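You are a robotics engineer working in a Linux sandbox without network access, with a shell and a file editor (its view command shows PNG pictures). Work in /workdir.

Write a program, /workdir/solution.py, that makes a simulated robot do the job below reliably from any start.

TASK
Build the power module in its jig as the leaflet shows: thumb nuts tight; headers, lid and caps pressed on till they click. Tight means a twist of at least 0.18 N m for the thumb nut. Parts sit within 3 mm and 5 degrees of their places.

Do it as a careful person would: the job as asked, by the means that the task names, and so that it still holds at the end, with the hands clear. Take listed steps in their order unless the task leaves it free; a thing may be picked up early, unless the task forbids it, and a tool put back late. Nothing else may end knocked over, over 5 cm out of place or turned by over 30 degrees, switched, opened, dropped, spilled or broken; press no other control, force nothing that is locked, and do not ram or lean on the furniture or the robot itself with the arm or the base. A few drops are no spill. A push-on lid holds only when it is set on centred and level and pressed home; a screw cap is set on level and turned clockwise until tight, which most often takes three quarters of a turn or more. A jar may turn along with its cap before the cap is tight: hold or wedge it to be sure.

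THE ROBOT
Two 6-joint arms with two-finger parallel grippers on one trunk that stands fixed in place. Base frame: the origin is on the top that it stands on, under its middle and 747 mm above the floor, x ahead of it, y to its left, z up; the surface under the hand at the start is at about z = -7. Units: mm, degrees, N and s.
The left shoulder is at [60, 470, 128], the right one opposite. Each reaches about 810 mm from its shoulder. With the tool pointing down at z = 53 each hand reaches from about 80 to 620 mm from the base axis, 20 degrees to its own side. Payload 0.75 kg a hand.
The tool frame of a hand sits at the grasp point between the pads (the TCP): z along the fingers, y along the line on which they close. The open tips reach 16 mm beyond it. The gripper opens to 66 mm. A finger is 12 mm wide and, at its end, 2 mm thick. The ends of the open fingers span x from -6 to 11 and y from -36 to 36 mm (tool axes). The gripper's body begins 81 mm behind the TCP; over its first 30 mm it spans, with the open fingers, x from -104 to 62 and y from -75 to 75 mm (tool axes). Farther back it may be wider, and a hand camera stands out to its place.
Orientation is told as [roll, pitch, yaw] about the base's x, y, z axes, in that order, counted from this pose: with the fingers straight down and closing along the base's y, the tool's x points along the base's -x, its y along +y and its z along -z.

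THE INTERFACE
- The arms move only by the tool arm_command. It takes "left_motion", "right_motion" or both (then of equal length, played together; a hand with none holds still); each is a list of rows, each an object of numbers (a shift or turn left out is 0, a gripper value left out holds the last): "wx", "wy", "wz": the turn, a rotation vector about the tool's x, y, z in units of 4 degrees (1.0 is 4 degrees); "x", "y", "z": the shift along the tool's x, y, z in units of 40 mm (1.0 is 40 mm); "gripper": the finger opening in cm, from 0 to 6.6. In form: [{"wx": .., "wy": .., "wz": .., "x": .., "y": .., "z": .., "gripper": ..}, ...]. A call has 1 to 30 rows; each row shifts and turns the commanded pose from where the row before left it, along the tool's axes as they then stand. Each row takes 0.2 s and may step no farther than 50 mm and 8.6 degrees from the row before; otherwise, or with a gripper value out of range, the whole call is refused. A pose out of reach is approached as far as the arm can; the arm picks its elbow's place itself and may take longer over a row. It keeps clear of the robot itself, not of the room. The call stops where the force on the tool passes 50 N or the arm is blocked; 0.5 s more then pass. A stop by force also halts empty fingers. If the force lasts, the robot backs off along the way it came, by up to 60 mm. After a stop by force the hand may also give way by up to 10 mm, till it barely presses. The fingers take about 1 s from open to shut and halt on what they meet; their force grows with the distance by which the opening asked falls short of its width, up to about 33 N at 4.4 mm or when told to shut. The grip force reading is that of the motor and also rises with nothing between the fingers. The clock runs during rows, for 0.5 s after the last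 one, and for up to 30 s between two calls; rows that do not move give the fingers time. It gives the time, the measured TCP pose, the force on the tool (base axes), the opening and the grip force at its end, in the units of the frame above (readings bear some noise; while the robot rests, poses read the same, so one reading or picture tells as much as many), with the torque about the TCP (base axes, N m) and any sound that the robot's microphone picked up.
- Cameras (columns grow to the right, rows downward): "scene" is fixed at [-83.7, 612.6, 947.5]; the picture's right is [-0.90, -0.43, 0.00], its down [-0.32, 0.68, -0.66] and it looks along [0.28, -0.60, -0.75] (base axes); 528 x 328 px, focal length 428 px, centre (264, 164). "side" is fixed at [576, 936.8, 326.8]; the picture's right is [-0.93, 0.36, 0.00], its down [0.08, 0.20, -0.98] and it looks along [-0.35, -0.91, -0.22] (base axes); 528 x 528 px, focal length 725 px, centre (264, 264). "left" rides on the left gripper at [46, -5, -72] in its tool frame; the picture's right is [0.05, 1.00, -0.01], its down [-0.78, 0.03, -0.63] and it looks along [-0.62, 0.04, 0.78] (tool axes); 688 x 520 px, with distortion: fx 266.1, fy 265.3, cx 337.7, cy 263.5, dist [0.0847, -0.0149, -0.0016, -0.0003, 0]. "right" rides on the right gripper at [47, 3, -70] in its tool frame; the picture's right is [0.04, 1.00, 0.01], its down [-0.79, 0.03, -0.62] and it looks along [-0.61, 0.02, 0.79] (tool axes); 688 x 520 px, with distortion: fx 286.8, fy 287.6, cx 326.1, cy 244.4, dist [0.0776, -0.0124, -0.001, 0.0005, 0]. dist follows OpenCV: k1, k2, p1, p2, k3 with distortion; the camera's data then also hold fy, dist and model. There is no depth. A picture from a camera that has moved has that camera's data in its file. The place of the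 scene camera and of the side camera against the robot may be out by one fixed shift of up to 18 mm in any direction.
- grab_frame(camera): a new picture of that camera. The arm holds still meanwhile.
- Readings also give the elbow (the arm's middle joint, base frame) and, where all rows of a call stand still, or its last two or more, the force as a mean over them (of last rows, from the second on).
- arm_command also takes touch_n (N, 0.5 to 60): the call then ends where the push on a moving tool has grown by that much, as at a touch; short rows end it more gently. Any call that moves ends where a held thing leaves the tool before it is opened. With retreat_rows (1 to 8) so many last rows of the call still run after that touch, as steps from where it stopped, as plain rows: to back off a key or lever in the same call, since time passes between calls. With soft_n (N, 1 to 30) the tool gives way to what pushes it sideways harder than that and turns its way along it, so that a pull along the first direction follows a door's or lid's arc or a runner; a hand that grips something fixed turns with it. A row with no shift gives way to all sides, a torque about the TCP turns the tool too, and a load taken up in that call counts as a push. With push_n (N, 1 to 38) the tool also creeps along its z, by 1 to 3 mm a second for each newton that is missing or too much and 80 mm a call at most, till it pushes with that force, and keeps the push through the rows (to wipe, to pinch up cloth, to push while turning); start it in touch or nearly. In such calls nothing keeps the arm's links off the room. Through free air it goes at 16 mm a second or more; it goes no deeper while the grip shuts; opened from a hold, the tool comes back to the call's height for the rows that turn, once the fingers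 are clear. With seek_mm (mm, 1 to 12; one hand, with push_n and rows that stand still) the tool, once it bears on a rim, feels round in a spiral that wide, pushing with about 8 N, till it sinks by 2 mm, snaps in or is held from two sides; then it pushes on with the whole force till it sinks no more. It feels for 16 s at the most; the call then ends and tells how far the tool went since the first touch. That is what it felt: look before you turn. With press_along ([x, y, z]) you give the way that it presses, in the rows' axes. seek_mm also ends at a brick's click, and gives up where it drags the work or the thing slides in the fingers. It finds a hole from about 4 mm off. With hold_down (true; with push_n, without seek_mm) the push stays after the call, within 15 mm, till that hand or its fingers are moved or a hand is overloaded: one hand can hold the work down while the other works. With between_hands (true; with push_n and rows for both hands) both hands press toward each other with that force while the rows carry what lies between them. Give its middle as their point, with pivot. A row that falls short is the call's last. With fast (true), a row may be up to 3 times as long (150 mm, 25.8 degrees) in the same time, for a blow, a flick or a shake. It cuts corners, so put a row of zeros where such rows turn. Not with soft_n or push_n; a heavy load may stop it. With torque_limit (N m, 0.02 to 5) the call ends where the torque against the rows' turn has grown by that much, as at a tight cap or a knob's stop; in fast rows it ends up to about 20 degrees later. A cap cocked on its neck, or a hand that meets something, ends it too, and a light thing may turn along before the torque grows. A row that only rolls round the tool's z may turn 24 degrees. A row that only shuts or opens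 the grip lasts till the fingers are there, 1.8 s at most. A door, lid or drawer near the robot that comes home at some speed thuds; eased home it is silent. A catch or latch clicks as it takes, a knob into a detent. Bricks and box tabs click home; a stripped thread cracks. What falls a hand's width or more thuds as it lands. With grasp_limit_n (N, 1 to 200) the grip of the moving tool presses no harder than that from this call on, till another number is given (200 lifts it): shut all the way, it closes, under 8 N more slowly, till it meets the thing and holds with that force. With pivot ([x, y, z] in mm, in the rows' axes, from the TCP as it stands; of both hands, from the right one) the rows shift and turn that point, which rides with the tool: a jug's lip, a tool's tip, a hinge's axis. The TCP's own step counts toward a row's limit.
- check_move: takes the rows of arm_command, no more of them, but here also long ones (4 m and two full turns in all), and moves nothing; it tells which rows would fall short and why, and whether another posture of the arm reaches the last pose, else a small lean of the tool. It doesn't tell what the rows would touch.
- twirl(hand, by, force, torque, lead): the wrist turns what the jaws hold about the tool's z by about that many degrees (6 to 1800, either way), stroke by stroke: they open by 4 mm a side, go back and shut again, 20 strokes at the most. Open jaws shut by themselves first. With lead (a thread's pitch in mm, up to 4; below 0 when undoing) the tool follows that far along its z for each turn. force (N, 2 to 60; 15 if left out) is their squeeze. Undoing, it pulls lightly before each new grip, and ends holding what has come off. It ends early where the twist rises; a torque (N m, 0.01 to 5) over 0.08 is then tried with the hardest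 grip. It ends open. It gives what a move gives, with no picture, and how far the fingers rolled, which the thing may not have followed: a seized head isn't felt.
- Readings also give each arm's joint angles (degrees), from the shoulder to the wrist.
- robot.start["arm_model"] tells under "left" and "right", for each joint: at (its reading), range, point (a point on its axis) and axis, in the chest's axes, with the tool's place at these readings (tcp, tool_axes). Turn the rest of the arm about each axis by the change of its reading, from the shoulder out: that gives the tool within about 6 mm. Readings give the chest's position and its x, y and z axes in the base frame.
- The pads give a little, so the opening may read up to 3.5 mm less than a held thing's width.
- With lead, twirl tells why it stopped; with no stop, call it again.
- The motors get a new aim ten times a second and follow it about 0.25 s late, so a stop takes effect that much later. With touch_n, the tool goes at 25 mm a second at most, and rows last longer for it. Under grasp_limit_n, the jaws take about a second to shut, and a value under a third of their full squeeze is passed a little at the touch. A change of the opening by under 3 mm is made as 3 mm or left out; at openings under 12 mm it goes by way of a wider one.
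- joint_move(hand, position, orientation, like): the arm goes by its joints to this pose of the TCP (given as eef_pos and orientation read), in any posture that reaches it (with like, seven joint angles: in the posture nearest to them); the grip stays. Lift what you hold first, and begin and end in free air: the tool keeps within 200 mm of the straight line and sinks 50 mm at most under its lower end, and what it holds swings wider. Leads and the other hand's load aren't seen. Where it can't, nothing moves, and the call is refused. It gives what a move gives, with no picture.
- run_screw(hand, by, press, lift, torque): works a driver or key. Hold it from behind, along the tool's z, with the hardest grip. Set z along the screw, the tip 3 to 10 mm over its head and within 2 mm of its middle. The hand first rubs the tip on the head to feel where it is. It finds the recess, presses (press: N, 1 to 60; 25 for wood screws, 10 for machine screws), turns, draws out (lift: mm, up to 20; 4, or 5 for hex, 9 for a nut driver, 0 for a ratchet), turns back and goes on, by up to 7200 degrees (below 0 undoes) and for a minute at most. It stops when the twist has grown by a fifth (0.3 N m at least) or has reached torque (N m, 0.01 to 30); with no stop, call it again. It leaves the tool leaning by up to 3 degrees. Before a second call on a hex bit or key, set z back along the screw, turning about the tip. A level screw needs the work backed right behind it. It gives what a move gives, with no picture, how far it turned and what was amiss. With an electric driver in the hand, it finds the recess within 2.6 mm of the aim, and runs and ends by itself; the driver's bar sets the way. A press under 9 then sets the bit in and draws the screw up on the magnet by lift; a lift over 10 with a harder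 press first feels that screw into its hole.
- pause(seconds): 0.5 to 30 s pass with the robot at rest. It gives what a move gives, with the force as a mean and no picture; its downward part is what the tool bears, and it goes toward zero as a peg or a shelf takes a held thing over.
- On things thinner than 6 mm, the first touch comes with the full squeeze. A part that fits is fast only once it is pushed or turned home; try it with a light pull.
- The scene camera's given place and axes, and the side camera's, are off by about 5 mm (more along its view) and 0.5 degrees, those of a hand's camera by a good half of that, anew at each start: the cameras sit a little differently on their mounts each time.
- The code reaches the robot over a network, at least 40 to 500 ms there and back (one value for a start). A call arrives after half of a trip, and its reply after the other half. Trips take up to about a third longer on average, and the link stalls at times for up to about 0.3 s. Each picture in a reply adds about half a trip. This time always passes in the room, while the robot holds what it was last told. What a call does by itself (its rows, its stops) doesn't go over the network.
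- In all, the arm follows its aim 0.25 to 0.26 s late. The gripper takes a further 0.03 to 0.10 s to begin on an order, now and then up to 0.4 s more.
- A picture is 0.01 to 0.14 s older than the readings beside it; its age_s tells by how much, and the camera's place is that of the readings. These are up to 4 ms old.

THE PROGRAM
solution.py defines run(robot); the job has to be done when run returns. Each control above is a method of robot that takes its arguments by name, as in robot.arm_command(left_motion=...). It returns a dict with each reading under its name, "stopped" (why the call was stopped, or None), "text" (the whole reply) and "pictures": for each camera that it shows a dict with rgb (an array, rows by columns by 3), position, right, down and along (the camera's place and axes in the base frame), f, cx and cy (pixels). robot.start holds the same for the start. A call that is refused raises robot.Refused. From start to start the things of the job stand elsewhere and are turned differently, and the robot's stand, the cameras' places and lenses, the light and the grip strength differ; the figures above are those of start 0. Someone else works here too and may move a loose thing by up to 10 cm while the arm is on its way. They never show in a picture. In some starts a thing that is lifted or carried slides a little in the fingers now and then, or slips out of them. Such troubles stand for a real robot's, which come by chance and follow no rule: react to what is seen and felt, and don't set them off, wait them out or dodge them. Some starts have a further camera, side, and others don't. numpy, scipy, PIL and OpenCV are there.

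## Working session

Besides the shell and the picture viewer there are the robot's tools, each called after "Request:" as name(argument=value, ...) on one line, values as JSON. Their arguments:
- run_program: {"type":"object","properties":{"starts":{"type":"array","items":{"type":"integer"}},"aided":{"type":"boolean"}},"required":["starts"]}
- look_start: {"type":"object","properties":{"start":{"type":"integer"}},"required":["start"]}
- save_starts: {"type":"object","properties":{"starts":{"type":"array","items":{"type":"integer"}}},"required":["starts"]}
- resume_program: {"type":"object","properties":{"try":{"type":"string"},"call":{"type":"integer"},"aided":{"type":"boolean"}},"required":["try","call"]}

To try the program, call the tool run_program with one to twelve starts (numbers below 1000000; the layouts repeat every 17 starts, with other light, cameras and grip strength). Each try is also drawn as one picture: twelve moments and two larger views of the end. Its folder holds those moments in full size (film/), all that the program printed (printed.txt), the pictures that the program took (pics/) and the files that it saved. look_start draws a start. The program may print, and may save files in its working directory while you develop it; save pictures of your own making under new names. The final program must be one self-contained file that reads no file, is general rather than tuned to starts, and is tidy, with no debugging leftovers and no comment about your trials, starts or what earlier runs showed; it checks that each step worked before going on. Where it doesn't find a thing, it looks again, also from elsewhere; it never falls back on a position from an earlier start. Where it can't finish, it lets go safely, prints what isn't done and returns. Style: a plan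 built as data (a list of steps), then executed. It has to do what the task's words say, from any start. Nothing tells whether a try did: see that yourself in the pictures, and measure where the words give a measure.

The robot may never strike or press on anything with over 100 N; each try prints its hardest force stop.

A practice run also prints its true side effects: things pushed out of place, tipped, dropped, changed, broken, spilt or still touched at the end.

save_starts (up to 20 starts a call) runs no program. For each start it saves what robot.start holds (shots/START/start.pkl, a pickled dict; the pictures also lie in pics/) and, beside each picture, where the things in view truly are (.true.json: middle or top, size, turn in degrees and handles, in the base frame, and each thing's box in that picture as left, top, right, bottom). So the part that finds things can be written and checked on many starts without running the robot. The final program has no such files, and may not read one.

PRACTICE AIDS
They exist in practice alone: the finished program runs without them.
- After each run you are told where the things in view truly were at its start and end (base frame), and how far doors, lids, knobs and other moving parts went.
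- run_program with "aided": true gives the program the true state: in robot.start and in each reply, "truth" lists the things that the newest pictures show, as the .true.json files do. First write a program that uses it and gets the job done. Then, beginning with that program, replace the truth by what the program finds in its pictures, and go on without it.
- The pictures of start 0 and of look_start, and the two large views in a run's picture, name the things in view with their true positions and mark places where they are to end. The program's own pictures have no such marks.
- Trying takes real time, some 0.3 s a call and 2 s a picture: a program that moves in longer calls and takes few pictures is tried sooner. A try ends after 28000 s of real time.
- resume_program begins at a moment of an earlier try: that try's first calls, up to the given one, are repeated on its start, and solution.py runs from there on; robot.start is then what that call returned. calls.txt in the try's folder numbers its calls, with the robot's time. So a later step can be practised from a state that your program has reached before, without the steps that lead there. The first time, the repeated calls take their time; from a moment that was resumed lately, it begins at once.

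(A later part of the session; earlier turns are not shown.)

```bash
cd /workdir; cat src/50_models.py src/60_world.py
```

```text
# ---------------------------------------------------------------- models, at nominal size

BOTH, THREE = (-1, 1), (-1, 0, 1)
BED = 24.5          # height of the jig's block over the bench
STUD_X, PITCH = 72, 34.5
TOP_VIEW = (100, 45, 2.5)   # where the leaflet shows the module from above


def corner_screws(diameter, x, y, z):
    return [Mark(Disc(diameter, a * x, b * y), z) for a in BOTH for b in BOTH]


def stud_holes(z):
    return [Mark(Disc(7.15, k * STUD_X), z) for k in BOTH]


# name: solids, flat marks, spacing of the edge points
MODELS = {
    'jig': ([Solid(box(219, 98), 0, 10, ''), Solid(box(166.4, 34.3), 10, BED, 'top')]
            + [Solid(Disc(6, k * STUD_X), BED, BED + 18.5, 'side') for k in BOTH],
            corner_screws(8.5, 100, 40, 11.35)
            + [Mark(box(70.2, 13.2, 0, -40), 10.1), Mark(np.array([[-75.3, -33.8], [-65, -47.2], [-54.7, -33.8]]), 10.1)],
            3),
    'left tray': ([Solid(box(208, 267.8), 0, 5.3, 'top')]
                  + [Solid(box(7, 241, k * 36, 4.4), 5.3, 12.8, 'top foot') for k in BOTH],
                  corner_screws(5.3, 98.2, 128.3, 7.1), 6),
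    'right tray': ([Solid(box(208, 247.4), 0, 5.6, 'top')]
                   + [Solid(box(27.9, 17.9, k * 60.1, 29.9), 5.6, 11.5, 'top') for k in THREE]
                   + [Solid(Disc(5, k * 35, 90), 5.6, 13.6, '') for k in BOTH],
                   corner_screws(5.6, 98.2, 118.05, 7.5) + [Mark(box(59.8, 10.5, 0, -117.8), 5.6)], 4),
    'leaflet': ([Solid(box(420, 297, 0, 148.5), -200, 0, 'top')], [], 6),
    'room for the leaflet': ([Solid(box(560, 315, 0, 150), -200, 0)], [], 30),
    'wall': ([Solid(box(1800, 100, 0, 460), 0, 900)], [], 100),
    'trunk': ([Solid(Disc(112), -20, 45), Solid(box(80, 80), 45, 105), Solid(box(150, 64, -48), 105, 700)], [], 30),
    'arm base': ([Solid(box(260, 210, -28), -150, -104), Solid(Disc(140), -104, 35)], [], 30),
    'plate': ([Solid(box(164, 53.8), 0, 4, 'top side')], stud_holes(4), 4),
    'housing': ([Solid(box(106, 54), 0, 16, 'top side'), Solid(box(164, 40), 0, 6, 'top side')],
                stud_holes(6) + [Mark(box(32.2, 36.2, k * PITCH, 6.5), 16) for k in THREE]
                + [Mark(box(19, 9, k * PITCH, -20.4), 16) for k in THREE], 4),
    'nut': ([Solid(Disc(14.8), 0, 23, 'side foot'), Solid(Disc(26.4), 23, 34.4)],
            [Mark(Disc(6.3), 0, -1), Mark(Disc(6.3), 34.4)], 2),
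    'substrate': ([Solid(box(31.2, 35.2), 0, 2, 'outline'), Solid(Disc(11.8, 0, 8), 2, 34, 'side foot'),
                   Solid(Disc(9, 0, 8), 34, 36.7, 'top')], [Mark(box(9, 9, k * 7, -6), 2.4) for k in BOTH], 2),
    'header': ([Solid(box(18.1, 7.9), 1.6, 26.1, 'top side'), Solid(box(16.6, 6), 0, 1.6, 'foot')], [], 1.5),
    'lid': ([Solid(box(112, 41.5), 8, 15, 'top side'), Solid(box(100, 33), 0, 8, '')],
            [Mark(Disc(14.8, k * PITCH, 8.2), 15) for k in THREE] + [Mark(box(70.1, 13.1, 0, -11), 15)], 3),
    'cap': ([Solid(Disc(18.9), 0, 12.9), Solid(Disc(16.1), 12.9, 14.5, 'top')], [Mark(Disc(12.5), 0, -1)], 2),
}


def model(name, scale=1.):
    return Shape(*MODELS[name], scale)


# A kind of part: its model, its colour and range of hues, how many there are, how often it matches
# itself in a turn about its upright, and the ways in which it can rest on the bench.
Kind = namedtuple('Kind', 'model colour hues count symmetry rests')
UPRIGHT, LYING, ON_EDGE, ON_HEAD = np.eye(4), spin('x', 90 * DEG), spin('y', 90 * DEG), spin('x', np.pi)
TIPPED = [spin('x', 120 * DEG), spin('x', -97 * DEG), spin('y', 107 * DEG), spin('y', -107 * DEG)]
ANY_HUE = (-60, 300)
KINDS = {
    'plate': Kind('plate', 'warm', (0, 50), 1, 2, [UPRIGHT]),
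    'housing': Kind('housing', 'white', ANY_HUE, 1, 1, [UPRIGHT]),
    'nut': Kind('nut', 'warm', (24, 64), 2, 12, [LYING, UPRIGHT, ON_HEAD]),
    'substrate': Kind('substrate', 'warm', (-10, 52), 3, 1, [UPRIGHT] + TIPPED),
    'blue header': Kind('header', 'blue', ANY_HUE, 1, 2, [LYING, UPRIGHT, ON_EDGE]),
    'green header': Kind('header', 'green', ANY_HUE, 1, 2, [LYING, UPRIGHT, ON_EDGE]),
    'yellow header': Kind('header', 'warm', (32, 75), 1, 2, [LYING, UPRIGHT, ON_EDGE]),
    'lid': Kind('lid', 'white', ANY_HUE, 1, 1, [UPRIGHT]),
    'cap': Kind('cap', 'warm', (-40, 26), 3, 12, [UPRIGHT, LYING, ON_HEAD]),
}


@dataclass(eq=False)
class Part(Thing):
    score: float = 0.           # how well it fitted the pictures
    seated: bool = False
    ends_known: bool = True     # false while it may be the other way up

    @property
    def kind(self):
        return KINDS[self.name]
# ---------------------------------------------------------------- the bench, and moving about on it

class Bench:
    """What is known of the things on the bench, and both arms' ways between them."""

    PARKED = np.array([0, -14, 100, 0, 90, 0]) * DEG

    def __init__(self, robot):
        self.arms = [Arm(robot, side) for side in ('left', 'right')]
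        self.top, self.scale = -5., .96
        self.fixtures = {arm.side + ' arm': Thing('arm base', model('arm base'), arm.shoulder @ spin('z', -arm.sign * 90 * DEG))
                         for arm in self.arms}
        self.fixtures['trunk'] = Thing('trunk', model('trunk'), np.eye(4))
        self.shapes, self.parts = {}, []
        self.held = None            # the part in a hand, and its pose in tool axes
        self.unknown_height = 55.   # how high things may stand that haven't been seen yet

    def missing(self, score=0.):
        """The kinds of which not every part is known with at least this score."""
        return [name for name, kind in KINDS.items()
                if sum(part.name == name and part.score >= score for part in self.parts) < kind.count]

    def add(self, part):
        """Takes in a part that was found; of two in one place, or one too many, the worst fit goes."""
        self.parts.append(part)
        for rivals, room in ((lambda other: np.linalg.norm(other.middle - part.middle) < 10, 1),
                             (lambda other: other.name == part.name, part.kind.count)):
            for other in sorted(filter(rivals, self.parts), key=lambda other: -other.score - other.seated)[room:]:
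                self.parts.remove(other)

    def neighbours(self, part, reach=90):
        return [other for other in self.parts
                if other is not part and other.shape.distance(apply(inv(other.place), part.middle[None]))[0] < reach]

    def distance(self, points, ignore=()):
        """How far each point is from the nearest thing, up to 60 mm."""
        flat = points.reshape(-1, 3)
        nearest = np.minimum(flat[:, 2] - self.top - self.unknown_height, 80)
        for thing in [*self.fixtures.values(), *self.parts]:
            if thing not in ignore and not (self.held and thing is self.held[0]):
                skin = apply(thing.place, thing.shape.skin)
                near = np.flatnonzero(flat[:, 2] < skin[:, 2].max() + 60)
                near = near[((flat[near] > skin.min(0) - 70) & (flat[near] < skin.max(0) + 70)).all(1)]
                nearest[near] = np.minimum(nearest[near], thing.shape.distance(apply(inv(thing.place), flat[near])))
        return nearest.reshape(points.shape[:-1])

    def floor(self, point, reach):
        """The height of what is fixed in place under a point, or within reach of it."""
        x, y, z = grid(np.linspace(-reach, reach, 11), np.linspace(-reach, reach, 3), np.arange(1, 60))
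        column = np.c_[x + point[0], y + point[1], z + self.top]
        firm = [self.fixtures[name] for name in LANDMARKS] + [part for part in self.parts if part.seated]
        inside = np.any([thing.shape.distance(apply(inv(thing.place), column)) < 0 for thing in firm], 0)
        return column[inside, 2].max(initial=self.top)

    def clearance(self, arm, joints):
        """For each of a stack of postures, the least gap that the arm and its load leave to anything."""
        balls = hand_balls(arm.opening)
        balls = balls[(balls[:, 3] > 4) | np.isin(balls[:, 2], (15.7, -13, -50))]
        if self.held:
            skin = apply(self.held[1], self.held[0].shape.skin)
            balls = np.vstack([balls, at_height(skin[::1 + len(skin) // 60], 0)])
        frames = arm.frames_at(np.nan_to_num(joints))
        forearm = apply(frames[2], np.outer([120, 180, 240], Z))
        return np.minimum((self.distance(apply(frames[6], balls[:, :3])) - balls[:, 3]).min(-1),
                          self.distance(forearm).min(-1) - 36)

    def route(self, arm, goal):
        """Joint angles along a way to the goal that bends upward and inward round what is in between."""
        count = int((abs(goal - arm.joints) / DEG / [4, 4, 5, 12, 10, 15]).max()) + 2
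        direct = np.linspace(arm.joints, goal, count)
        rise, pull = grid([0, -50, -25, 12, 25, 45, 70, 100, 140, 190], [0, 35, 80, 140])
        wrists = links(direct)[4][:, None, :3, 3]
        wrists = wrists + rise[:, None] * Z - pull[:, None] * unit(wrists * [1, 1, 0])
        options = np.repeat(direct[:, None], len(rise), 1)
        options[..., :3] = joints_for(shift(wrists + HAND * Z))[..., :3]
        gaps = self.clearance(arm, options)
        gaps[spare_travel(options) < min(0, spare_travel(direct).min()) - .1] = -99
        from_start, to_goal = np.arange(count), np.arange(count)[::-1]
        wanted = np.minimum(28, np.minimum(gaps[0, 0] + 14 * from_start, gaps[-1, 0] + 14 * to_goal))
        wanted = np.maximum(wanted, 16 if count > 2 else 0)
        cost = 30 * np.maximum(wanted[:, None] - gaps, 0) ** 2 + (12 if self.held else 2) * rise + pull
        jump = (rise[:, None] - rise) ** 2 + (pull[:, None] - pull) ** 2
        total, came_from = jump[0] + cost[0], []
        for row in cost[1:]:
            came_from.append((total[:, None] + jump).argmin(0))
            total = (total[:, None] + jump).min(0) + row
        chosen = [(total + jump[0]).argmin()]
        for earlier in came_from[::-1]:
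            chosen.insert(0, earlier[chosen[0]])
        if (gaps[range(count), chosen] < np.minimum(wanted - 12, 6)).any():
            raise Trouble(f'the {arm.side} arm has no free way')
        return np.vstack([arm.joints, options[range(count), chosen], goal])

    def travel(self, arm, goal):
        """Takes the arm to these joint angles; the other arm first makes room."""
        if goal is not self.PARKED:
            self.park(*[other for other in self.arms if other is not arm])
        knots = self.route(arm, goal)
        tools = arm.tool_at(knots)
        steps = np.array([untwist(step) for step in inv(tools[:-1]) @ tools[1:]])
        rows = np.maximum(np.linalg.norm(steps[:, :3], axis=1) / (32 if self.held else 40),
                          np.linalg.norm(steps[:, 3:], axis=1) / (7.6 * DEG))
        along = np.r_[0, np.cumsum(rows + 1e-6)]
        ease = min(.4, along[-1] / 2)
        times = np.r_[np.linspace(ease, along[-1] - ease, int(np.ceil(along[-1] - 2 * ease)) + 1), along[-1]]
        arm.follow(np.array([np.interp(times, along, joint) for joint in knots.T]).T)

    def park(self, *arms):
        for arm in arms:
            if abs(arm.joints - self.PARKED).max() > 5 * DEG:
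                self.travel(arm, self.PARKED)

    def viewpoints(self, arm, target, distances, slants, bearings, gap=18):
        """Postures from which the hand camera has the target in the free part of its picture."""
        distance, slant, bearing, roll = grid(distances, slants, bearings, around(12))
        gaze = (shift(target) @ spin('z', bearing) @ spin('y', slant * DEG) @ shift(np.outer(distance, Z))
                @ DOWN @ spin('z', roll))
        joints = arm.solve(gaze @ spin('y', 20 * DEG) @ shift(-arm.eye[:3, 3]))
        joints = joints[spare_travel(joints) > 2]
        return joints[self.clearance(arm, joints) > gap] if len(joints) else joints
```

```bash
cd /workdir; cat src/70_calibration.py src/75_finding.py src/78_survey.py
```

```text
# ---------------------------------------------------------------- calibration against the jig and the trays

LANDMARKS = {'jig': (0, 0, 0), 'left tray': (-270, 55, 0), 'right tray': (270, 45, 0)}    # as screwed down, from the jig
Sighting = namedtuple('Sighting', 'picture name pose scale information')


class Calibration:
    """Finds the arms' errors, the jig's place and the size of things together."""

    ARM_SPREAD = np.r_[[2] * 3, np.array([.5, .5, .5, 1.5, 1, 1, 3, 3, 3.5]) * DEG, [4] * 3, [.3 * DEG] * 3]
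    READING_NOISE = np.diag(np.repeat([.2, .04 * DEG], 3) ** 2)

    def __init__(self, bench, jig):
        self.bench, self.pictures, self.sightings = bench, [], []
        self.spread = np.r_[self.ARM_SPREAD, self.ARM_SPREAD, 60, 60, 8, .2, .04]
        self.expected = np.r_[np.zeros(36), jig[:2, 3], bench.top, np.arctan2(jig[1, 0], jig[0, 0]), bench.scale]
        self.values, self.covariance = self.expected.copy(), np.diag(self.spread ** 2)
        self.publish()

    def columns(self, arm):
        return np.r_[18 * self.bench.arms.index(arm) + np.arange(18), 36:41]

    def landmark(self, name):
        place = shift(self.values[36:39]) @ spin('z', self.values[39]) @ shift(LANDMARKS[name])
        return place, 1. if name == 'left tray' else self.values[40]

    def publish(self):
        self.bench.top, self.bench.scale = self.values[[38, 40]]
        for name in LANDMARKS:
            place, scale = self.landmark(name)
            self.bench.fixtures[name] = Thing(name, model(name, scale), place)

    def slopes(self, arm, joints, name):
        """How a landmark's pose in the camera changes with each unknown that bears on it."""
        frames, (place, scale) = arm.frames_at(joints), self.landmark(name)
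        to_camera, axes = inv(frames[6] @ arm.eye), joint_axes(frames)
        turns = np.c_[np.cross([frame[:3, 3] for frame in frames[:6]], axes), axes].T
        in_base = np.c_[-adjoint(arm.base), -turns, -adjoint(inv(to_camera)),
                        np.eye(6)[:, :3], adjoint(self.landmark('jig')[0])[:, 5]]
        nearer = -(to_camera @ place)[:3, 3] / scale * (name != 'left tray')
        return np.c_[adjoint(to_camera) @ in_base, np.r_[nearer, 0, 0, 0]]

    def doubt(self, picture, name):
        """By how many pixels a landmark may lie from where it is expected in a picture."""
        columns = self.columns(picture.arm)
        middle = apply(inv(picture.camera), self.bench.fixtures[name].middle)
        slopes = (adjoint(shift(-middle)) @ self.slopes(picture.arm, picture.joints, name))[:3]
        return np.sqrt(np.trace(slopes @ self.covariance[np.ix_(columns, columns)] @ slopes.T)) * 300 / np.linalg.norm(middle)

    def sight(self, picture, name):
        thing, camera = self.bench.fixtures[name], picture.camera
        doubt = self.doubt(picture, name)
        radii, slide = ((8, 6, 5, 4, 3, 2), int(min(48, 2.5 * doubt))) if doubt > 1.6 else ((4, 3, 2), 0)
        found = fit(thing.shape, thing.place, [View(picture, camera)], np.repeat([1, .4], 3) * np.clip(doubt, 2, 15),
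                    radii, slide=slide)
        if found.score < (.6 if name == 'jig' else .4) or found.count < .4 * len(thing.shape.edges):
            return False
        carry = adjoint(shift(-thing.middle) @ camera)
        information = carry.T @ found.information @ carry / (1 if name == 'jig' else 6)
        information = information @ np.linalg.inv(np.eye(6) + self.READING_NOISE @ information)
        self.sightings.append(Sighting(picture, name, inv(camera) @ found.place, self.landmark(name)[1], information))
        return True

    def solve(self, rounds=4):
        """Fits all unknowns to the sightings; gives how badly each sighting fits."""
        for count in range(rounds):
            normal, pull, misfits = np.diag(self.spread ** -2), (self.expected - self.values) / self.spread ** 2, []
            for picture, name, pose, assumed_scale, information in self.sightings:
                place, scale = self.landmark(name)
                predicted = inv(picture.camera) @ place
                predicted[:3, 3] *= assumed_scale / scale
                error = untwist(pose @ inv(predicted))
                misfits.append(error @ information @ error)
                slopes, columns = self.slopes(picture.arm, picture.joints, name), self.columns(picture.arm)
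                weighted = slopes.T @ information / (1 + misfits[-1] / 25 * (count > 1))
                normal[np.ix_(columns, columns)] += weighted @ slopes
                pull[columns] += weighted @ error
            self.covariance = np.linalg.inv(normal)
            self.values = self.values + self.covariance @ pull
            for index, arm in enumerate(self.bench.arms):
                arm.errors = self.values[18 * index:][:18]
        self.publish()
        return np.array(misfits)

    def add(self, picture):
        self.pictures.append(picture)
        if [name for name in LANDMARKS if self.sight(picture, name)]:
            self.solve()

    def most_telling(self, arm, name, postures):
        """The posture whose view of the landmark would teach the most for the way there."""
        columns = self.columns(arm)
        covariance, noise = self.covariance[np.ix_(columns, columns)], 3 * self.READING_NOISE
        postures = postures[np.random.default_rng(len(self.pictures)).permutation(len(postures))[:120]]
        gains = [np.linalg.slogdet(noise + slopes @ covariance @ slopes.T)[1]
                 for slopes in (self.slopes(arm, joints, name) for joints in postures)]
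        return postures[np.argmax(gains - .6 * abs(postures - arm.joints).max(1))]

    def take_views(self, arm, names):
        for name in names:
            target = self.bench.fixtures[name].middle
            postures = self.bench.viewpoints(arm, target, (190, 250) if name == 'jig' else (230, 280), (0, 22, 42), around(8))
            if len(postures):
                self.bench.travel(arm, self.most_telling(arm, name, postures))
                self.add(arm.photograph())

    def finish(self):
        """Measures all pictures anew, now that it is known where to look in them."""
        for _ in range(2):
            self.sightings = []
            for picture, name in itertools.product(self.pictures, LANDMARKS):
                self.sight(picture, name)
            misfits = self.solve(5)
        print('cal', self.values[36:], [(s.picture.arm.side[0] + s.name[0], round(v)) for s, v in zip(self.sightings, misfits) if v > 25], len(misfits))  #D
        floors = np.hstack([sheet(self.bench.fixtures[name].place @ shift(5.5 * Z), 180, 220, 12) for name in list(LANDMARKS)[1:]])
        for arm in self.bench.arms:
            if sum(sighting.picture.arm is arm and misfit < 25 for sighting, misfit in zip(self.sightings, misfits)) < 8:
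                raise Trouble(f'the {arm.side} arm could not be calibrated')
            arm.calibrated = True
            arm.grey = np.nanmedian([picture.colours_at(floors) for picture in self.pictures if picture.arm is arm], (0, 1, 2))
        for picture in self.pictures:
            picture.blind, picture.masks = picture.finger_mask(1), {}
# ---------------------------------------------------------------- finding the parts

Spot = namedtuple('Spot', 'picture colour pixel at radius area hue rank')
GOOD_FIT = .55


def hidden_by(things, points, eye, grow=0.):
    return np.any([np.zeros(len(points), bool)] + [thing.hides(points, eye, grow) for thing in things], 0)


def spots(bench, picture, colour):
    """The patches of a colour that lie on the bench; those seen best have the lowest rank."""
    eye, tall = picture.camera[:3, 3], [thing for name, thing in bench.fixtures.items() if name not in LANDMARKS]
    _, labels, stats, middles = cv2.connectedComponentsWithStats(picture.mask(colour))
    for k in np.flatnonzero(stats[1:, 4] > 40) + 1:
        at, beside, below = picture.on_level(middles[k] + [[0, 0], [1, 0], [0, 1]], bench.top + 10)
        area = stats[k, 4] * abs(np.cross(beside - at, below - at) @ unit(eye - at))
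        slant, distance = angle_between(eye - at, Z), np.linalg.norm(eye - at)
        on_bench = -120 < at[0] < 700 and abs(at[1]) < 640 and not hidden_by(tall, at[None], eye)[0]
        if on_bench and area > 60 and slant < 62 * DEG and distance < 480:
            patch = np.uint8(labels == k)
            cut = (cv2.dilate(patch, None) & picture.blind).any()
            hue = hue_of(np.array(cv2.mean(picture.rgb, patch)[:3]) / picture.arm.grey)
            yield Spot(picture, colour, middles[k], at, stats[k, 2:4].max() / 2, area, hue, distance * (1 + slant ** 2 + 2 * cut))


def colour_match(view, part, others):
    """How much more the part's colour shows within its outline than just round it, from -1 to 1."""
    size, eye = np.linalg.norm(part.shape.high - part.shape.low) + 10, view.camera[:3, 3]
    facing = shift(part.middle) @ turn_onto(Z, eye - part.middle)
    points = sheet(facing, size, size, size / 28).reshape(-1, 3)
    pixels = view.picture.project(apply(inv(view.camera), points))
    points = points + size * unit(points - eye)
    free = ~view.picture.is_blind(pixels) & ~hidden_by(others, points, eye, 1)
    column, row = np.rint(pixels[free]).astype(int).T
    coloured = view.picture.mask(part.kind.colour)[row, column]
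    core, body, halo = [part.hides(points[free], eye, grow) for grow in (-.5, 1.5, 5)]
    return coloured[core].sum() / (core.sum() + 1) - coloured[halo & ~body].sum() / ((halo & ~body).sum() + 1)


def views_of(bench, part, pictures, most=4):
    """The few pictures that show a part best, from directions that differ."""
    middle, skin, ranks, chosen = part.middle, apply(part.place, part.shape.skin), {}, []
    for picture in pictures:
        eye, local = picture.camera[:3, 3], apply(inv(picture.camera), skin)
        unseen = (picture.is_blind(picture.project(local)) | (local[:, 2] < 20)).mean()
        slant, distance = angle_between(eye - middle, Z), np.linalg.norm(eye - middle)
        if unseen < .5 and distance < 480 and slant < 70 * DEG and not hidden_by(bench.fixtures.values(), middle[None] + 4 * Z, eye)[0]:
            ranks[picture] = distance * (1 + slant ** 2 / 3 + 3 * unseen), eye - middle
    while ranks and len(chosen) < most:
        best = min(ranks, key=lambda picture: ranks[picture][0])
        chosen.append(View(best, best.camera, .4))
        ranks = {picture: entry for picture, entry in ranks.items() if angle_between(entry[1], ranks[best][1]) > 12 * DEG}
    return chosen


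def measure(bench, part, views, spread=(5, 5, 5, 10, 10, 12), radii=(5, 4, 3, 2, 2), slide=0):
    """Fits a loose part to the views, and rates the fit by edges and colour together."""
    others = bench.neighbours(part)
    found = fit(part.shape, part.place, views, spread, radii, others, slide)
    if part.kind.colour == 'white' or found.score < .4:
        return found._replace(score=found.score ** 2)
    match = np.median([colour_match(view, Part(part.name, part.shape, found.place), others) for view in views])
    return found._replace(score=found.score * np.clip(.4 + .7 * match, 0, 1))


def resting_places(bench, name, spot):
    """The places where a part of this kind could rest so as to look like the spot."""
    kind, shape = KINDS[name], bench.shapes[name]
    for rest in kind.rests:
        count = 24 if shape.high[0] < 30 else 72
        turns = spin('z', around(count)[:count // kind.symmetry if abs(rest[2, 2]) > .99 else count])
        height = -apply(rest, shape.skin - shape.middle)[:, 2].min()
        at = spot.picture.on_level(spot.pixel, bench.floor(spot.at, shape.high[0] / 2) + height)[0]
        yield shift(at) @ turns @ rest @ shift(-shape.middle)


def identify(bench, spot, names, pictures):
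    """The parts that might explain a spot, each fitted to the pictures."""
    view = View(spot.picture, spot.picture.camera)
    for name in names:
        kind, shape = KINDS[name], bench.shapes[name]
        share = spot.area / np.sort(shape.high - shape.low)[1:].prod()
        least, most = (.07, .9) if kind.colour == 'white' else (.2, 2.6)
        if kind.colour == spot.colour and kind.hues[0] <= spot.hue <= kind.hues[1] and least < share < most:
            edge_field = spot.picture.edge_field(spot.pixel[None], 40 + 3 * spot.radius, 1 + spot.radius / 50)
            guesses = np.vstack(list(resting_places(bench, name, spot)))
            for place in sweep(shape, guesses, view, edge_field, int(3 + spot.radius / 3), 3):
                first = fit(shape, place, [view], (5, 5, 1.5, 5, 5, 10), (5, 4, 3))
                part = Part(name, shape, first.place)
                views = views_of(bench, part, pictures) if first.score > .4 else []
                if len(views) > 1:
                    part.place, part.score = measure(bench, part, views, slide=7)[:2]
                    yield part


def discover(bench, pictures):
    """Adds to the bench the missing parts that these pictures show."""
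    colours, tried = {KINDS[name].colour for name in bench.missing()}, []
    seen = [spot for picture in pictures for colour in colours for spot in spots(bench, picture, colour)]
    for spot in sorted(seen, key=lambda spot: spot.rank):
        alike = [part for part in bench.parts if part.kind.colour == spot.colour and part.score > .65]
        if hidden_by(alike, spot.picture.on_level(spot.pixel, bench.top), spot.picture.camera[:3, 3], 2)[0] \
                or sum(old.colour == spot.colour and np.linalg.norm(old.at - spot.at) < 20 for old in tried) > 2:
            continue
        tried.append(spot)
        part = max(identify(bench, spot, bench.missing(.65), pictures), key=lambda part: part.score, default=None)
        if part and part.score > .35: print('  spot', spot.colour, spot.at, part.name, round(part.score, 2))  #D
        if part and part.score > GOOD_FIT:
            bench.add(part)
# ---------------------------------------------------------------- the first look round

LEAFLET_TILT = shift(5 * Z) @ spin('x', 60.6 * DEG)
SURVEY = ((70, 130), (260, 60), (430, 60), (500, 330), (380, 430), (270, 300), (100, 290))   # on the arm's own side
HEADER_TINTS = {'blue header': (-1, 0, 1), 'green header': (-.6, 1.2, -.6), 'yellow header': (.8, .3, -1.1)}


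def look_down(bench, arm, target, distance=290, slants=(0, 15, 30, 45)):
    """Takes a picture of a place from as nearly above it as the arm can; None if it can't."""
    postures = bench.viewpoints(arm, target, [distance], slants, around(8))
    if len(postures):
        eyes = (arm.tool_at(postures) @ arm.eye)[:, :3, 3]
        bench.travel(arm, postures[np.argmin(2 * angle_between(eyes - target, Z) + abs(postures - arm.joints).max(1))])
        return arm.photograph()


def find_jig(bench):
    """Looks for the jig's yellow triangle, and fits the jig round it."""
    shape = model('jig', bench.scale)
    for arm, (x, y) in itertools.product(bench.arms, ((190, 50), (130, 20), (250, 130), (250, -40), (150, 150), (150, -100))):
        picture = look_down(bench, arm, np.array([x, y, bench.top]))
        for spot in spots(bench, picture, 'warm') if picture else ():
            if spot.area < 300 and 25 < spot.hue < 80:
                view = View(picture, picture.camera)
                guesses = shift(spot.at - 10 * Z) @ spin('z', around(90)) @ shift(np.array([65, 38.3, 0]) * bench.scale)
                for guess in sweep(shape, guesses, view, picture.edge_field(spot.pixel[None], 400, 1.5), 3, 2):
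                    found = fit(shape, guess, [view], (15, 15, 15, 4, 4, 6), (7, 5, 4, 3, 2, 2))
                    print('jig?', spot.at, round(found.score, 2), found.count)  #D
                    if found.count > 130 and found.score > .85:
                        return found.place, picture
    raise Trouble('the jig was not found')


def find_leaflet(bench, pictures):
    shape = model('leaflet')
    x, y = grid(np.arange(-80, 81, 20), np.arange(170, 291, 15))
    guesses = bench.fixtures['jig'].place @ shift(np.c_[x, y, 0 * x]) @ LEAFLET_TILT
    views = sorted((View(picture, picture.camera, .5) for picture in pictures),
                   key=lambda view: -len(visible_edges(view, shape, guesses[len(guesses) // 2])[0]))[:10]
    starts = [start for view in views[:3]
              for start in sweep(shape, guesses, view, view.picture.edge_field(np.zeros((1, 2)), 999, 2.5), 16, 2)]
    found = max((fit(shape, start, views, (20, 20, 2, 1, 1, 4), (12, 9, 7, 5, 3, 2)) for start in starts),
                key=lambda found: found.score, default=None)
    print('leaflet', found and (found.score, found.count))  #D
    if found and found.score > .7:
        bench.fixtures['leaflet'] = Thing('leaflet', shape, found.place)
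        return found.place


def headers_shown(picture, leaflet):
    """The headers from left to right, as printed under the row of three red caps; None if unclear."""
    print_ = picture.colours_at(sheet(leaflet @ shift(TOP_VIEW), 130, 80, .5)) / np.float32(picture.arm.grey)
    tint = cv2.blur(np.nan_to_num(print_ / (print_.sum(2, keepdims=True) + .3)), (15, 7))
    pitch, drop = 47, 48
    redness = tint[..., 0] - 2 * tint[..., 1]
    row_of_three = np.min([redness[:-drop, k * pitch:][:, :len(redness[0]) - 2 * pitch] for k in range(3)], 0)
    row, column = np.unravel_index(cv2.GaussianBlur(row_of_three, (0, 0), 5).argmax(), row_of_three.shape)
    tints = tint[row + drop, column + pitch * np.arange(3)] @ np.transpose(list(HEADER_TINTS.values()))
    print('caps', row, column, row_of_three[row, column], tints.ravel())  #D
    if row_of_three[row, column] > .1 and sorted(tints.argmax(1)) == [0, 1, 2] and tints.max(1).min() > .08:
        return [list(HEADER_TINTS)[k] for k in tints.argmax(1)]


def read_leaflet(bench, pictures):
    """Finds the leaflet, and reads from it which header goes where."""
    leaflet = find_leaflet(bench, pictures)
    for distance, arm in itertools.product((230, 290, 190), bench.arms[::-1]):
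        guess = bench.fixtures['jig'].place @ shift(220 * Y) @ LEAFLET_TILT if leaflet is None else leaflet
        target = apply(guess, TOP_VIEW)
        postures = bench.viewpoints(arm, target, [distance], (25, 40, 55), around(24))
        if len(postures):
            tools = arm.tool_at(postures)
            askew = angle_between((tools @ arm.eye)[:, :3, 3] - target, guess[:3, 2])
            bench.travel(arm, postures[np.argmin(2 * askew + abs(tools[:, :3, 0] @ guess[:3, 0]) + abs(postures - arm.joints).max(1) / 5)])
            pictures.append(arm.photograph())
            leaflet = find_leaflet(bench, pictures) if leaflet is None else leaflet
            headers = None if leaflet is None else headers_shown(pictures[-1], leaflet)
            if headers:
                return headers
    raise Trouble('the leaflet could not be read')


def look_round(bench):
    """Calibrates both arms while they look over the whole bench; gives the pictures."""
    for arm in bench.arms:
        arm.resync()
    room = model('room for the leaflet')
    bench.fixtures['leaflet'] = Thing('leaflet', room, shift(370 * X) @ spin('z', -90 * DEG) @ LEAFLET_TILT)
    jig, picture = find_jig(bench)
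    calibration = Calibration(bench, jig)
    calibration.add(picture)
    bench.fixtures['leaflet'].place = bench.fixtures['jig'].place @ shift(165 * Y) @ LEAFLET_TILT
    bench.fixtures['wall'] = Thing('wall', model('wall'), bench.fixtures['jig'].place)
    for arm in bench.arms:
        calibration.take_views(arm, ['jig'] * 5 + [arm.side + ' tray'] * 3 + ['jig'] * 3)
        for x, y in SURVEY:
            picture = look_down(bench, arm, np.array([x, y * arm.sign, bench.top]))
            if picture:
                calibration.add(picture)
    calibration.finish()
    bench.shapes = {name: model(kind.model, bench.scale) for name, kind in KINDS.items()}
    return calibration.pictures
```

```bash
cd /workdir; cat src/80_grasping.py src/85_handling.py; cat dev/log.py dev/state.py dev/t1.py dev/t2.py
```

```text
# ---------------------------------------------------------------- choosing a grasp

PAD = np.array([3.6, 0, 12])        # where the fingers bear on a part, in tool axes
ALL_ROUND, LEANS = np.arange(0, 360, 15), np.arange(-60, 61, 7.5)

# How a model may be taken: its width there, the hand's turns about its upright, the points between the pads, the leans.
GRIPS = {
    'plate': [(53.8, (0, 180), [(x, 0, z) for x in (0, -8, 8) for z in (0, 2, 4.2)], LEANS[5:-5])],
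    'housing': [(54, (0, 180), [(x, 0, z) for x in (0, -17, 17) for z in (8, 12)], LEANS[5:-5])],
    'nut': [(26.4, ALL_ROUND, [(0, 0, 27.5)], LEANS)],
    'substrate': [(11.8, ALL_ROUND, [(0, 8, 26)], LEANS)],
    'header': [(18.1, (90, 270), [(0, y, 19) for y in (0, -1, 1, -2, 2, -3, 3, -4, 4)], LEANS),
               (7.9, (0, 180), [(0, 0, 19)], LEANS)],
    'lid': [(41.5, (0, 180), [(x, 0, z) for x in (-17.25, 17.25) for z in (11.5, 13.5)], LEANS[5:-5])],
    'cap': [(18.9, ALL_ROUND, [(0, 0, z) for z in (7, 9)], LEANS)],
}
Grasp = namedtuple('Grasp', 'cost arm hold width target')      # hold: the part's pose in tool axes


def holds_of(bench, part):
    """Every way to hold a part: its poses in tool axes, the widths, and how much each is disliked."""
    holds, widths, dislike = [], [], []
    for width, turns, points, leans in GRIPS[part.kind.model]:
        turn, point, lean = grid(turns, range(len(points)), leans)
        at = np.array(points)[point.astype(int)]
        holds.append(inv(shift(at * bench.scale) @ spin('z', turn * DEG) @ spin('y', lean * DEG) @ DOWN @ shift(-PAD)))
        widths.append(0 * turn + width * bench.scale)
        dislike.append(np.linalg.norm((at - points[0]) * [.03, .3, .3], axis=1))
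    return np.vstack(holds), np.concatenate(widths), np.concatenate(dislike)


def strain(arm, tools):
    """How awkward these tool poses are for an arm; infinite where it can't come to them or leave them."""
    spare = np.min([spare_travel(arm.solve(poses))
                    for poses in (shift(-8 * Z) @ tools, shift(45 * Z) @ tools, tools @ shift(-55 * Z))], 0)
    lean = angle_between(tools[..., :3, 2], -Z) / DEG
    return np.where(spare > 2, (lean / 25) ** 2 + (np.maximum(20 - spare, 0) / 8) ** 2, np.inf)


def crowding(bench, tools, opening, part):
    """How near the hand comes to other things at these poses and on its way there; infinite if it touches."""
    balls = hand_balls(min(opening, 66))
    body = balls[balls[:, 3] > 4]
    balls = np.vstack([balls, body - [0, 0, 28, 0], body - [0, 0, 55, 0]])
    gaps = bench.distance(apply(tools, balls[:, :3]), [part]) - balls[:, 3] - np.clip(-balls[:, 2] / 16, 0, 6)
    return np.where(gaps.min(1) > 0, (np.maximum(4 - gaps, 0) ** 2).sum(1) / 60, np.inf)


def best_grasp(bench, part, targets, place=None):
    """The best way to take a part from its place to any one of the targets; None if there is none."""
    holds, widths, dislike = holds_of(bench, part)
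    picks = (part.place if place is None else place) @ inv(holds)
    slope = abs(picks[:, 2, 1])
    cost = np.where((slope < .42) & (picks[:, 2, 2] < -.5), dislike + 10 * slope ** 2, np.inf)
    for width in set(widths):
        usable = np.isfinite(cost) & (widths == width)
        cost[usable] += crowding(bench, picks[usable], width + 12, part)
    puts = targets @ inv(holds)[:, None]
    costs = np.array([(cost + strain(arm, picks))[:, None] + strain(arm, puts) for arm in bench.arms])
    best = None
    for index in zip(*np.unravel_index(np.argsort(costs, None)[:1500], costs.shape)):
        if costs[index] >= (best.cost if best else np.inf):
            break
        arm, hold, target = index
        total = costs[index] + crowding(bench, puts[hold, target][None], widths[hold] + 8, part)[0]
        if total < (best.cost if best else np.inf):
            best = Grasp(total, bench.arms[arm], holds[hold], widths[hold], targets[target])
    return best


def turned(part, place):
    """All places that are as good as this one, by the part's symmetry."""
    return place @ spin('z', around(part.kind.symmetry))


def nearest_turn(part, place):
    """Of the places as good as this one, that which is turned most like the part now."""
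    turn = inv(place) @ part.place
    angle, notch = np.arctan2(turn[1, 0] - turn[0, 1], turn[0, 0] + turn[1, 1]), 2 * np.pi / part.kind.symmetry
    return place @ spin('z', angle if part.kind.symmetry > 2 else notch * round(angle / notch))


def level_across(part):
    """Turns a round part about its own axis, which changes nothing, so that its y axis lies level."""
    if part.kind.symmetry > 2:
        part.place = part.place @ spin('z', np.arctan2(part.place[2, 1], part.place[2, 0]))
# ---------------------------------------------------------------- taking a part and setting it down

WEIGHTS = {'plate': 2.7, 'housing': .5, 'nut': .6, 'lid': .5, 'substrate': .35}


def come_down(arm, tool, point, tolerance, tries=4, height=9):
    """Lowers the tool onto a pose in free air, anew if need be, until a point of it lands within tolerance.

    Every joint comes from the same side each time, so that its friction is alike and can be learnt.
    """
    goal = arm.solve(tool)
    back = arm.solve(shift(height * Z) @ tool) - goal
    back = np.where(back < 0, -1, 1) * np.maximum(abs(back), np.array([.3, .35, .5, .5, .5, .9]) * DEG)
    back[[0, 5]] = abs(back[[0, 5]])
    for attempt in range(tries):
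        count = int(np.linalg.norm(arm.tool[:3, 3] - tool[:3, 3]) / 18) + 1
        arm.follow(np.vstack([np.linspace(arm.joints, goal + back, count + 1)[1:], goal + np.outer([1, .6, .25, 0], back)]))
        miss = apply(arm.tool, point) - apply(tool, point)
        print('    down', miss, (arm.joints - goal) / DEG)  #D
        if np.linalg.norm(miss * [1, 1, .6]) < tolerance * (1 + attempt / 6):
            break
        arm.learn(goal, .9 if attempt == 0 else .6)
    return miss


def aligned_view(bench, picture):
    """The view of a picture, its camera shifted by what the jig and the parts on it tell."""
    view, information, pull = View(picture, picture.camera), np.eye(3), np.zeros(3)
    things = [bench.fixtures['jig']] + bench.neighbours(bench.fixtures['jig'], 130)
    for thing in things:
        if thing.name == 'jig' or thing.name == 'housing' and thing.seated:
            others = [other for other in things if other is not thing]
            found = fit(thing.shape, thing.place, [view], (1.5, 1.5, 1, .01, .01, .01), (4, 3, 2), others)
            print('    align', thing.name, round(found.score, 2), found.count, found.place[:3, 3] - thing.place[:3, 3])  #D
            if found.score > .6:
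                information = information + found.information[:3, :3] / 10
                pull += found.information[:3, :3] / 10 @ (thing.place - found.place)[:3, 3]
    return View(picture, shift(np.linalg.solve(information, pull)) @ view.camera, .1)


def close_look(bench, arm, part, count):
    """Pictures of a part from near by, each from another side."""
    size, pictures = np.linalg.norm(part.shape.high - part.shape.low), []
    postures = bench.viewpoints(arm, part.middle, 120 + size * np.array([.5, 1.2]), (0, 20, 40), around(8))
    sides = (arm.tool_at(postures) @ arm.eye)[:, :3, 3] - part.middle
    for _ in range(min(count, len(postures))):
        apart = np.min([0 * sides[:, 0] + .9] + [angle_between(sides, old.camera[:3, 3] - part.middle) for old in pictures], 0)
        bench.travel(arm, postures[np.argmin(abs(postures - arm.joints).max(1) + np.linalg.norm(sides, axis=1) / 80 - 4 * apart)])
        pictures.append(arm.photograph())
    return pictures


def rest_on_floor(bench, part):
    """Takes out a small error in a loose part's height, by setting it on what lies under it."""
    skin = apply(part.place, part.shape.skin)
    lowest = skin[skin[:, 2] < skin[:, 2].min() + 1.5]
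    floor = max(bench.floor(point, 0) for point in lowest[::1 + len(lowest) // 6])
    gap = lowest[:, 2].mean() - floor
    if abs(gap) < 2:
        part.place = shift(-.7 * gap * Z) @ part.place


def pick(bench, part, grasp, pictures):
    """Takes a part, after a last look at it from just before it."""
    arm = grasp.arm
    bench.travel(arm, arm.solve(part.place @ inv(grasp.hold) @ shift(-50 * Z)))
    picture = arm.photograph()
    still_there = measure(bench, part, [View(picture, picture.camera)], (2, 2, 1, 2, 2, 3), (4, 3, 2))
    print('  last look', robot_n(), round(still_there.score, 2), untwist(inv(part.place) @ still_there.place) / U6)  #D
    snap('last', picture, part.shape, still_there.place)  #D
    if still_there.score < .45:
        bench.parts.remove(part)
        raise Trouble(f'the {part.name} is no longer where it was')
    part.place = measure(bench, part, views_of(bench, part, pictures + [picture]), (2, 2, 2, 3, 3, 4), (3, 2, 2)).place
    rest_on_floor(bench, part)
    arm.grip(grasp.width + 12)
    tool = part.place @ inv(grasp.hold)
    arm.line(shift(9 * Z) @ tool @ shift(-8 * Z), step=14, rest=0)
    come_down(arm, tool, PAD, 1.2, 3)
    before = arm.tool
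    arm.grip(0, grasp_limit_n=200 if part.name == 'plate' else 25)
    print('  gripped', robot_n(), arm.opening, 'of', round(grasp.width, 1), arm.reply[arm.side + '_gripper_force'], untwist(inv(before) @ arm.tool) / U6)  #D
    if not -5 < arm.opening - grasp.width < 2:
        arm.grip(grasp.width + 12)
        arm.line(tool @ shift(-50 * Z))
        raise Trouble(f'the fingers missed the {part.name}')
    hold = shift(apply(inv(arm.tool) @ tool, PAD) * [1, 0, 1] - PAD) @ grasp.hold
    bench.held, arm.payload = (part, hold), WEIGHTS.get(part.name, 0.)
    arm.line(shift(40 * Z) @ arm.tool)


def measure_in_hand(bench, arm, picture):
    """Finds how the held part sits in the fingers."""
    part, hold = bench.held
    view = View(picture, arm.eye)
    found = fit(part.shape, hold, [view], (1.5, .5, 1.5, 1.5, 4, 1.5), (6, 4, 3, 2, 2))
    print('  in hand', robot_n(), round(found.score, 2), found.count, apply(found.place, part.shape.middle) - apply(hold, part.shape.middle), untwist(found.place @ inv(hold))[3:] / DEG)  #D
    snap('hand', picture, part.shape, found.place, arm.eye)  #D
    bench.held = part, found.place
    part.place = arm.tool @ found.place


def sight_seat(bench, arm, seat):
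    """Where the held part has to go, in the arm's own reckoning, from one picture of both."""
    picture = arm.photograph()
    measure_in_hand(bench, arm, picture)
    return nearest_turn(bench.held[0], picture.camera @ inv(aligned_view(bench, picture).camera) @ seat)


def lower(bench, arm, distance):
    """Lowers the held part; gives how far it fell short."""
    goal = shift(-distance * Z) @ arm.tool
    arm.line(goal, step=3)
    bench.held[0].place = arm.tool @ bench.held[1]
    print('    lower', round(distance, 1), arm.tool[:3, 3] - goal[:3, 3], arm.reply[arm.side + '_wrist_force'])  #D
    return arm.tool[2, 3] - goal[2, 3]


def insert(bench, grasp, entry, let_go):
    """Lowers the held part into its seat, which it enters at height entry, down to height let_go."""
    arm, part = grasp.arm, bench.held[0]
    bench.travel(arm, arm.solve(shift((entry + 20) * Z) @ grasp.target @ inv(bench.held[1])))
    seat = sight_seat(bench, arm, grasp.target)
    for attempt in range(4):
        hold = bench.held[1]
        come_down(arm, shift((entry + 2) * Z) @ seat @ inv(hold), hold[:3, 3], .45, 5)
        seat = sight_seat(bench, arm, grasp.target)
        print('  over seat', untwist(inv(seat) @ part.place) / U6)  #D
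        if np.linalg.norm((part.place - seat)[:2, 3]) > .7 + .2 * attempt:
            continue
        if lower(bench, arm, min(part.place[2, 3] - seat[2, 3] - let_go, 8)) < 3:
            lower(bench, arm, part.place[2, 3] - seat[2, 3] - let_go + 3 * (let_go == 0))
        print('  lowered', untwist(inv(seat) @ part.place) / U6)  #D
        if part.place[2, 3] - seat[2, 3] < entry - 2.5:
            return
        sight_seat(bench, arm, grasp.target)  #D
        if DEV.get('nostall'): return  #D
        lower(bench, arm, -12)
        seat = sight_seat(bench, arm, grasp.target)
    raise Trouble(f'the {part.name} does not go into its seat')


def release(bench, arm, width):
    part, bench.held, arm.payload = bench.held[0], None, 0.
    arm.grip(width + 8)
    arm.line(arm.tool @ shift(-45 * Z))
    return part
import pickle, time, sys, traceback
np.set_printoptions(precision=2, suppress=True, linewidth=220)
cv2.setNumThreads(1)
class Logged:
    """Passes calls on to the robot and records them (pictures without pixels; the harness saves those)."""
    def __init__(self, robot):
        self.robot, self.start, self.Refused, self.n = robot, robot.start, robot.Refused, 0
        self.f = open('calls.pkl', 'wb'); self.dump('start', {}, robot.start); self.clock = 0
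    def dump(self, name, kw, r):
        r = {**r, 'pictures': {c: {k: v for k, v in p.items() if k != 'rgb'} for c, p in r.get('pictures', {}).items()}}
        pickle.dump((name, kw, r), self.f); self.f.flush()
    def __getattr__(self, name):
        def call(**kw):
            self.n += 1
            try: r = getattr(self.robot, name)(**kw)
            except self.Refused as e:
                print('REFUSED', name, e); self.dump(name, kw, {'refused': str(e)}); raise
            self.dump(name, kw, r); self.clock = r.get('clock', self.clock)
            odd = [l for l in r.get('text', '').split('\n') if l and not l.startswith(('left_', 'right_', 'clock', 'chest', 'left joints', 'right joints'))]
            if odd and name != 'grab_frame': print('   #%d %s:' % (self.n, name), ' | '.join(odd))
            return r
        return call
import builtins
def print(*a, **k):
    with open('out.txt', 'a') as f: builtins.print(*a, file=f, **k)
    if a and str(a[0]).startswith(('RES', 'REFUSED')): builtins.print(*a, **k)
DEV = {}
U6 = np.array([1, 1, 1, DEG, DEG, DEG])
def robot_n(): return '#%d' % ROBOT.n
def _state(self): return {k: v for k, v in self.__dict__.items() if k != 'robot'}
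def draw(p, items, k=2, camera=None, others=()):
    im = cv2.resize(p.rgb[..., ::-1], None, fx=k, fy=k, interpolation=cv2.INTER_CUBIC)
    return im
def snap(tag, p, shape, place, camera=None, size=300):
    u = visible_edges(View(p, p.camera if camera is None else camera), shape, place)[1]
    if not len(u): return
    c = (u.min(0) + u.max(0)) / 2; r = np.ptp(u, axis=0).max() * .6 + 25; k = size / 2 / r
    M = np.array([[-k, 0, size / 2 + k * c[0]], [0, -k, size / 2 + k * c[1]]])
    im = cv2.warpAffine(np.ascontiguousarray(p.rgb[..., ::-1]), M, (size, size), flags=cv2.INTER_CUBIC)
    for q in u @ M[:, :2].T + M[:, 2]: cv2.circle(im, tuple(np.rint(q * 16).astype(int)), 9, (255, 0, 255), -1, cv2.LINE_AA, 4)
    cv2.putText(im, '%d %s' % (ROBOT.n, tag), (3, 14), 0, .5, (0, 255, 255))
    os.makedirs('snaps', exist_ok=True); cv2.imwrite('snaps/%04d_%d_%s.jpg' % (ROBOT.n, len(os.listdir('snaps')), tag), im, [1, 92])
class _P(pickle.Pickler):
    def persistent_id(self, o):
        if o is ROBOT: return 'ROBOT'
        if isinstance(o, type) and globals().get(o.__name__) is o and o.__module__ == Arm.__module__: return o.__name__
class _U(pickle.Unpickler):
    def persistent_load(self, k): return globals()[k]
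def save_state(*things):
    with open('state_%04d.pkl' % ROBOT.n, 'wb') as f: _P(f).dump(things)
    print('STATE', ROBOT.n, 'clock', ROBOT.clock, 'cpu', round(time.process_time()))
def load_state(path):
    ROBOT.n = int(path[-8:-4])
    return _U(open('/workdir/' + path, 'rb')).load()
def resume(robot, table):
    global ROBOT
    ROBOT = Logged(robot); start = int(os.getcwd().split('start')[-1].split('_')[0]); DEV['start'] = start
    d, n = table[start]
    return load_state('runs/%s_start%d/state_%04d.pkl' % (d, start, n))
def odd(r): return ' | '.join(l for l in r['text'].split('\n') if l and not l.startswith(('left', 'right', 'chest')))
def look_seated(bench, arm, part, seat):
    arm.grip(66)
    views = [aligned_view(bench, p) for p in close_look(bench, arm, part, 2)]
    f = fit(part.shape, part.place, views, (2, 2, 5, 3, 3, 3), (6, 4, 3, 2, 2), bench.neighbours(part)); part.place = f.place; part.seated = True
    J = bench.fixtures['jig'].place
    print('RES', part.name, robot_n(), 'seated %.2f' % f.score, untwist(inv(nearest_turn(part, seat)) @ f.place) / U6, 'nominal', apply(inv(J), f.place[:3, 3]) / bench.scale - BED * Z)
    for v in views: snap('seat', v.picture, part.shape, f.place, v.camera)
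def run(robot):
    global ROBOT
    robot = ROBOT = Logged(robot)
    bench = Bench(robot)
    pictures = look_round(bench); headers = read_leaflet(bench, pictures); discover(bench, pictures)
    print('RES', headers, bench.missing(), bench.scale)
    bench.unknown_height = 0; save_state(bench, headers)
    # data on the headers' ends
    for part in [p for p in bench.parts if 'header' in p.name]:
        arm = min(bench.arms, key=lambda a: np.linalg.norm(a.base[:3, 3] - part.middle)); pics = []
        b = np.arctan2(part.place[1, 2], part.place[0, 2])
        for slants, bearing in (((50, 40, 30), b), ((0, 10), b), ((50, 40, 30), b + np.pi)):
            V = bench.viewpoints(arm, part.middle, (115, 135, 160), slants, bearing + np.array([0, .3, -.3]), 10)
            if not len(V): continue
            E = (arm.tool_at(V) @ arm.eye)[:, :3, 3] - part.middle
            bench.travel(arm, V[np.argmin(np.linalg.norm(E, axis=1) / 50 + 4 * abs(angle_between(E, Z) - slants[0] * DEG) + .3 * abs(V - arm.joints).max(1))])
            pics.append(arm.photograph()); print('HEADERVIEW', part.name, robot.n)
        if len(pics) > 1: part.place = measure(bench, part, [View(p, p.camera, .4) for p in pics], (2, 2, 2, 4, 4, 4)).place
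    save_state(bench, headers)
    J, s = bench.fixtures['jig'].place, bench.scale
    DEV['nostall'] = 1
    for name, at, entry in (('plate', (0, 0, 0), 20.5), ('housing', (0, 0, 4), 16.5), ('nut', (72, 0, 10), 10.5)):
        print('==', name)
        seat = J @ shift((np.array(at) + BED * Z) * s); best = None
        for part in [p for p in bench.parts if p.name == name]:
            level_across(part); g = best_grasp(bench, part, turned(part, seat))
            if g and (not best or g.cost < best[1].cost): best = part, g
        if not best: break
        part, grasp = best; arm = grasp.arm
        pics = close_look(bench, arm, part, 2)
        f = measure(bench, part, views_of(bench, part, pics), (2, 2, 2, 4, 4, 4)); print('  close', f.score, untwist(inv(part.place) @ f.place) / U6); part.place = f.place
        pick(bench, part, grasp, pics)
        insert(bench, grasp, entry * s, 0)
        save_state(bench, headers, grasp)
        release(bench, arm, grasp.width)
        look_seated(bench, arm, part, seat); save_state(bench, headers)
def run(robot):
    bench, headers, grasp = resume(robot, {0: ('010', 129), 1: ('010', 128), 5: ('010', 123)})
    arm, (part, hold) = grasp.arm, bench.held
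    def show(t): print('RES', t, untwist(inv(grasp.target) @ arm.tool @ hold) / U6, arm.reply[arm.side + '_wrist_force'], odd(arm.reply))
    show('start')
    for k in range(2):
        try: arm.command([{'x': 0.}] * 2, push_n=10, seek_mm=4, press_along=(arm.aim[:3, :3].T @ -Z).tolist())
        except Trouble as e: pass
        show('seek')
    p = arm.photograph(); measure_in_hand(bench, arm, p); hold = bench.held[1]; show('pic')
    arm.aim = arm.reading
    arm.line(shift(32 * Z) @ arm.tool, step=5); show('up')
    def jm(q):
        aim = arm.shoulder @ links(q - SAG * weight_torques(links(q), arm.payload))[-1]; turn = aim @ DOWN
        angles = np.arctan2(turn[2, 1], turn[2, 2]), -np.arcsin(turn[2, 0]), np.arctan2(turn[1, 0], turn[0, 0])
        try: arm.note(ROBOT.joint_move(hand=arm.side, position=aim[:3, 3].tolist(), orientation=np.degrees(angles).tolist(), like=list(arm.reply[arm.side + '_joint angles']))); arm.aim = aim
        except ROBOT.Refused: pass
    off = np.zeros(6)
    for h in (35, 30, 26, 24, 22, 22):
        tool = shift(h * Z) @ grasp.target @ inv(hold); goal = arm.solve(tool); back = arm.solve(shift(10 * Z) @ tool) - goal
        back = np.where(back < 0, -1, 1) * (abs(back) + np.array([.9, 1.5, 1.2, .5, .5, 1]) * DEG); back[[0, 5]] = abs(back[[0, 5]])
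        jm(goal + off + back); jm(goal + off); show('jm %d' % h); off += goal - arm.joints
```

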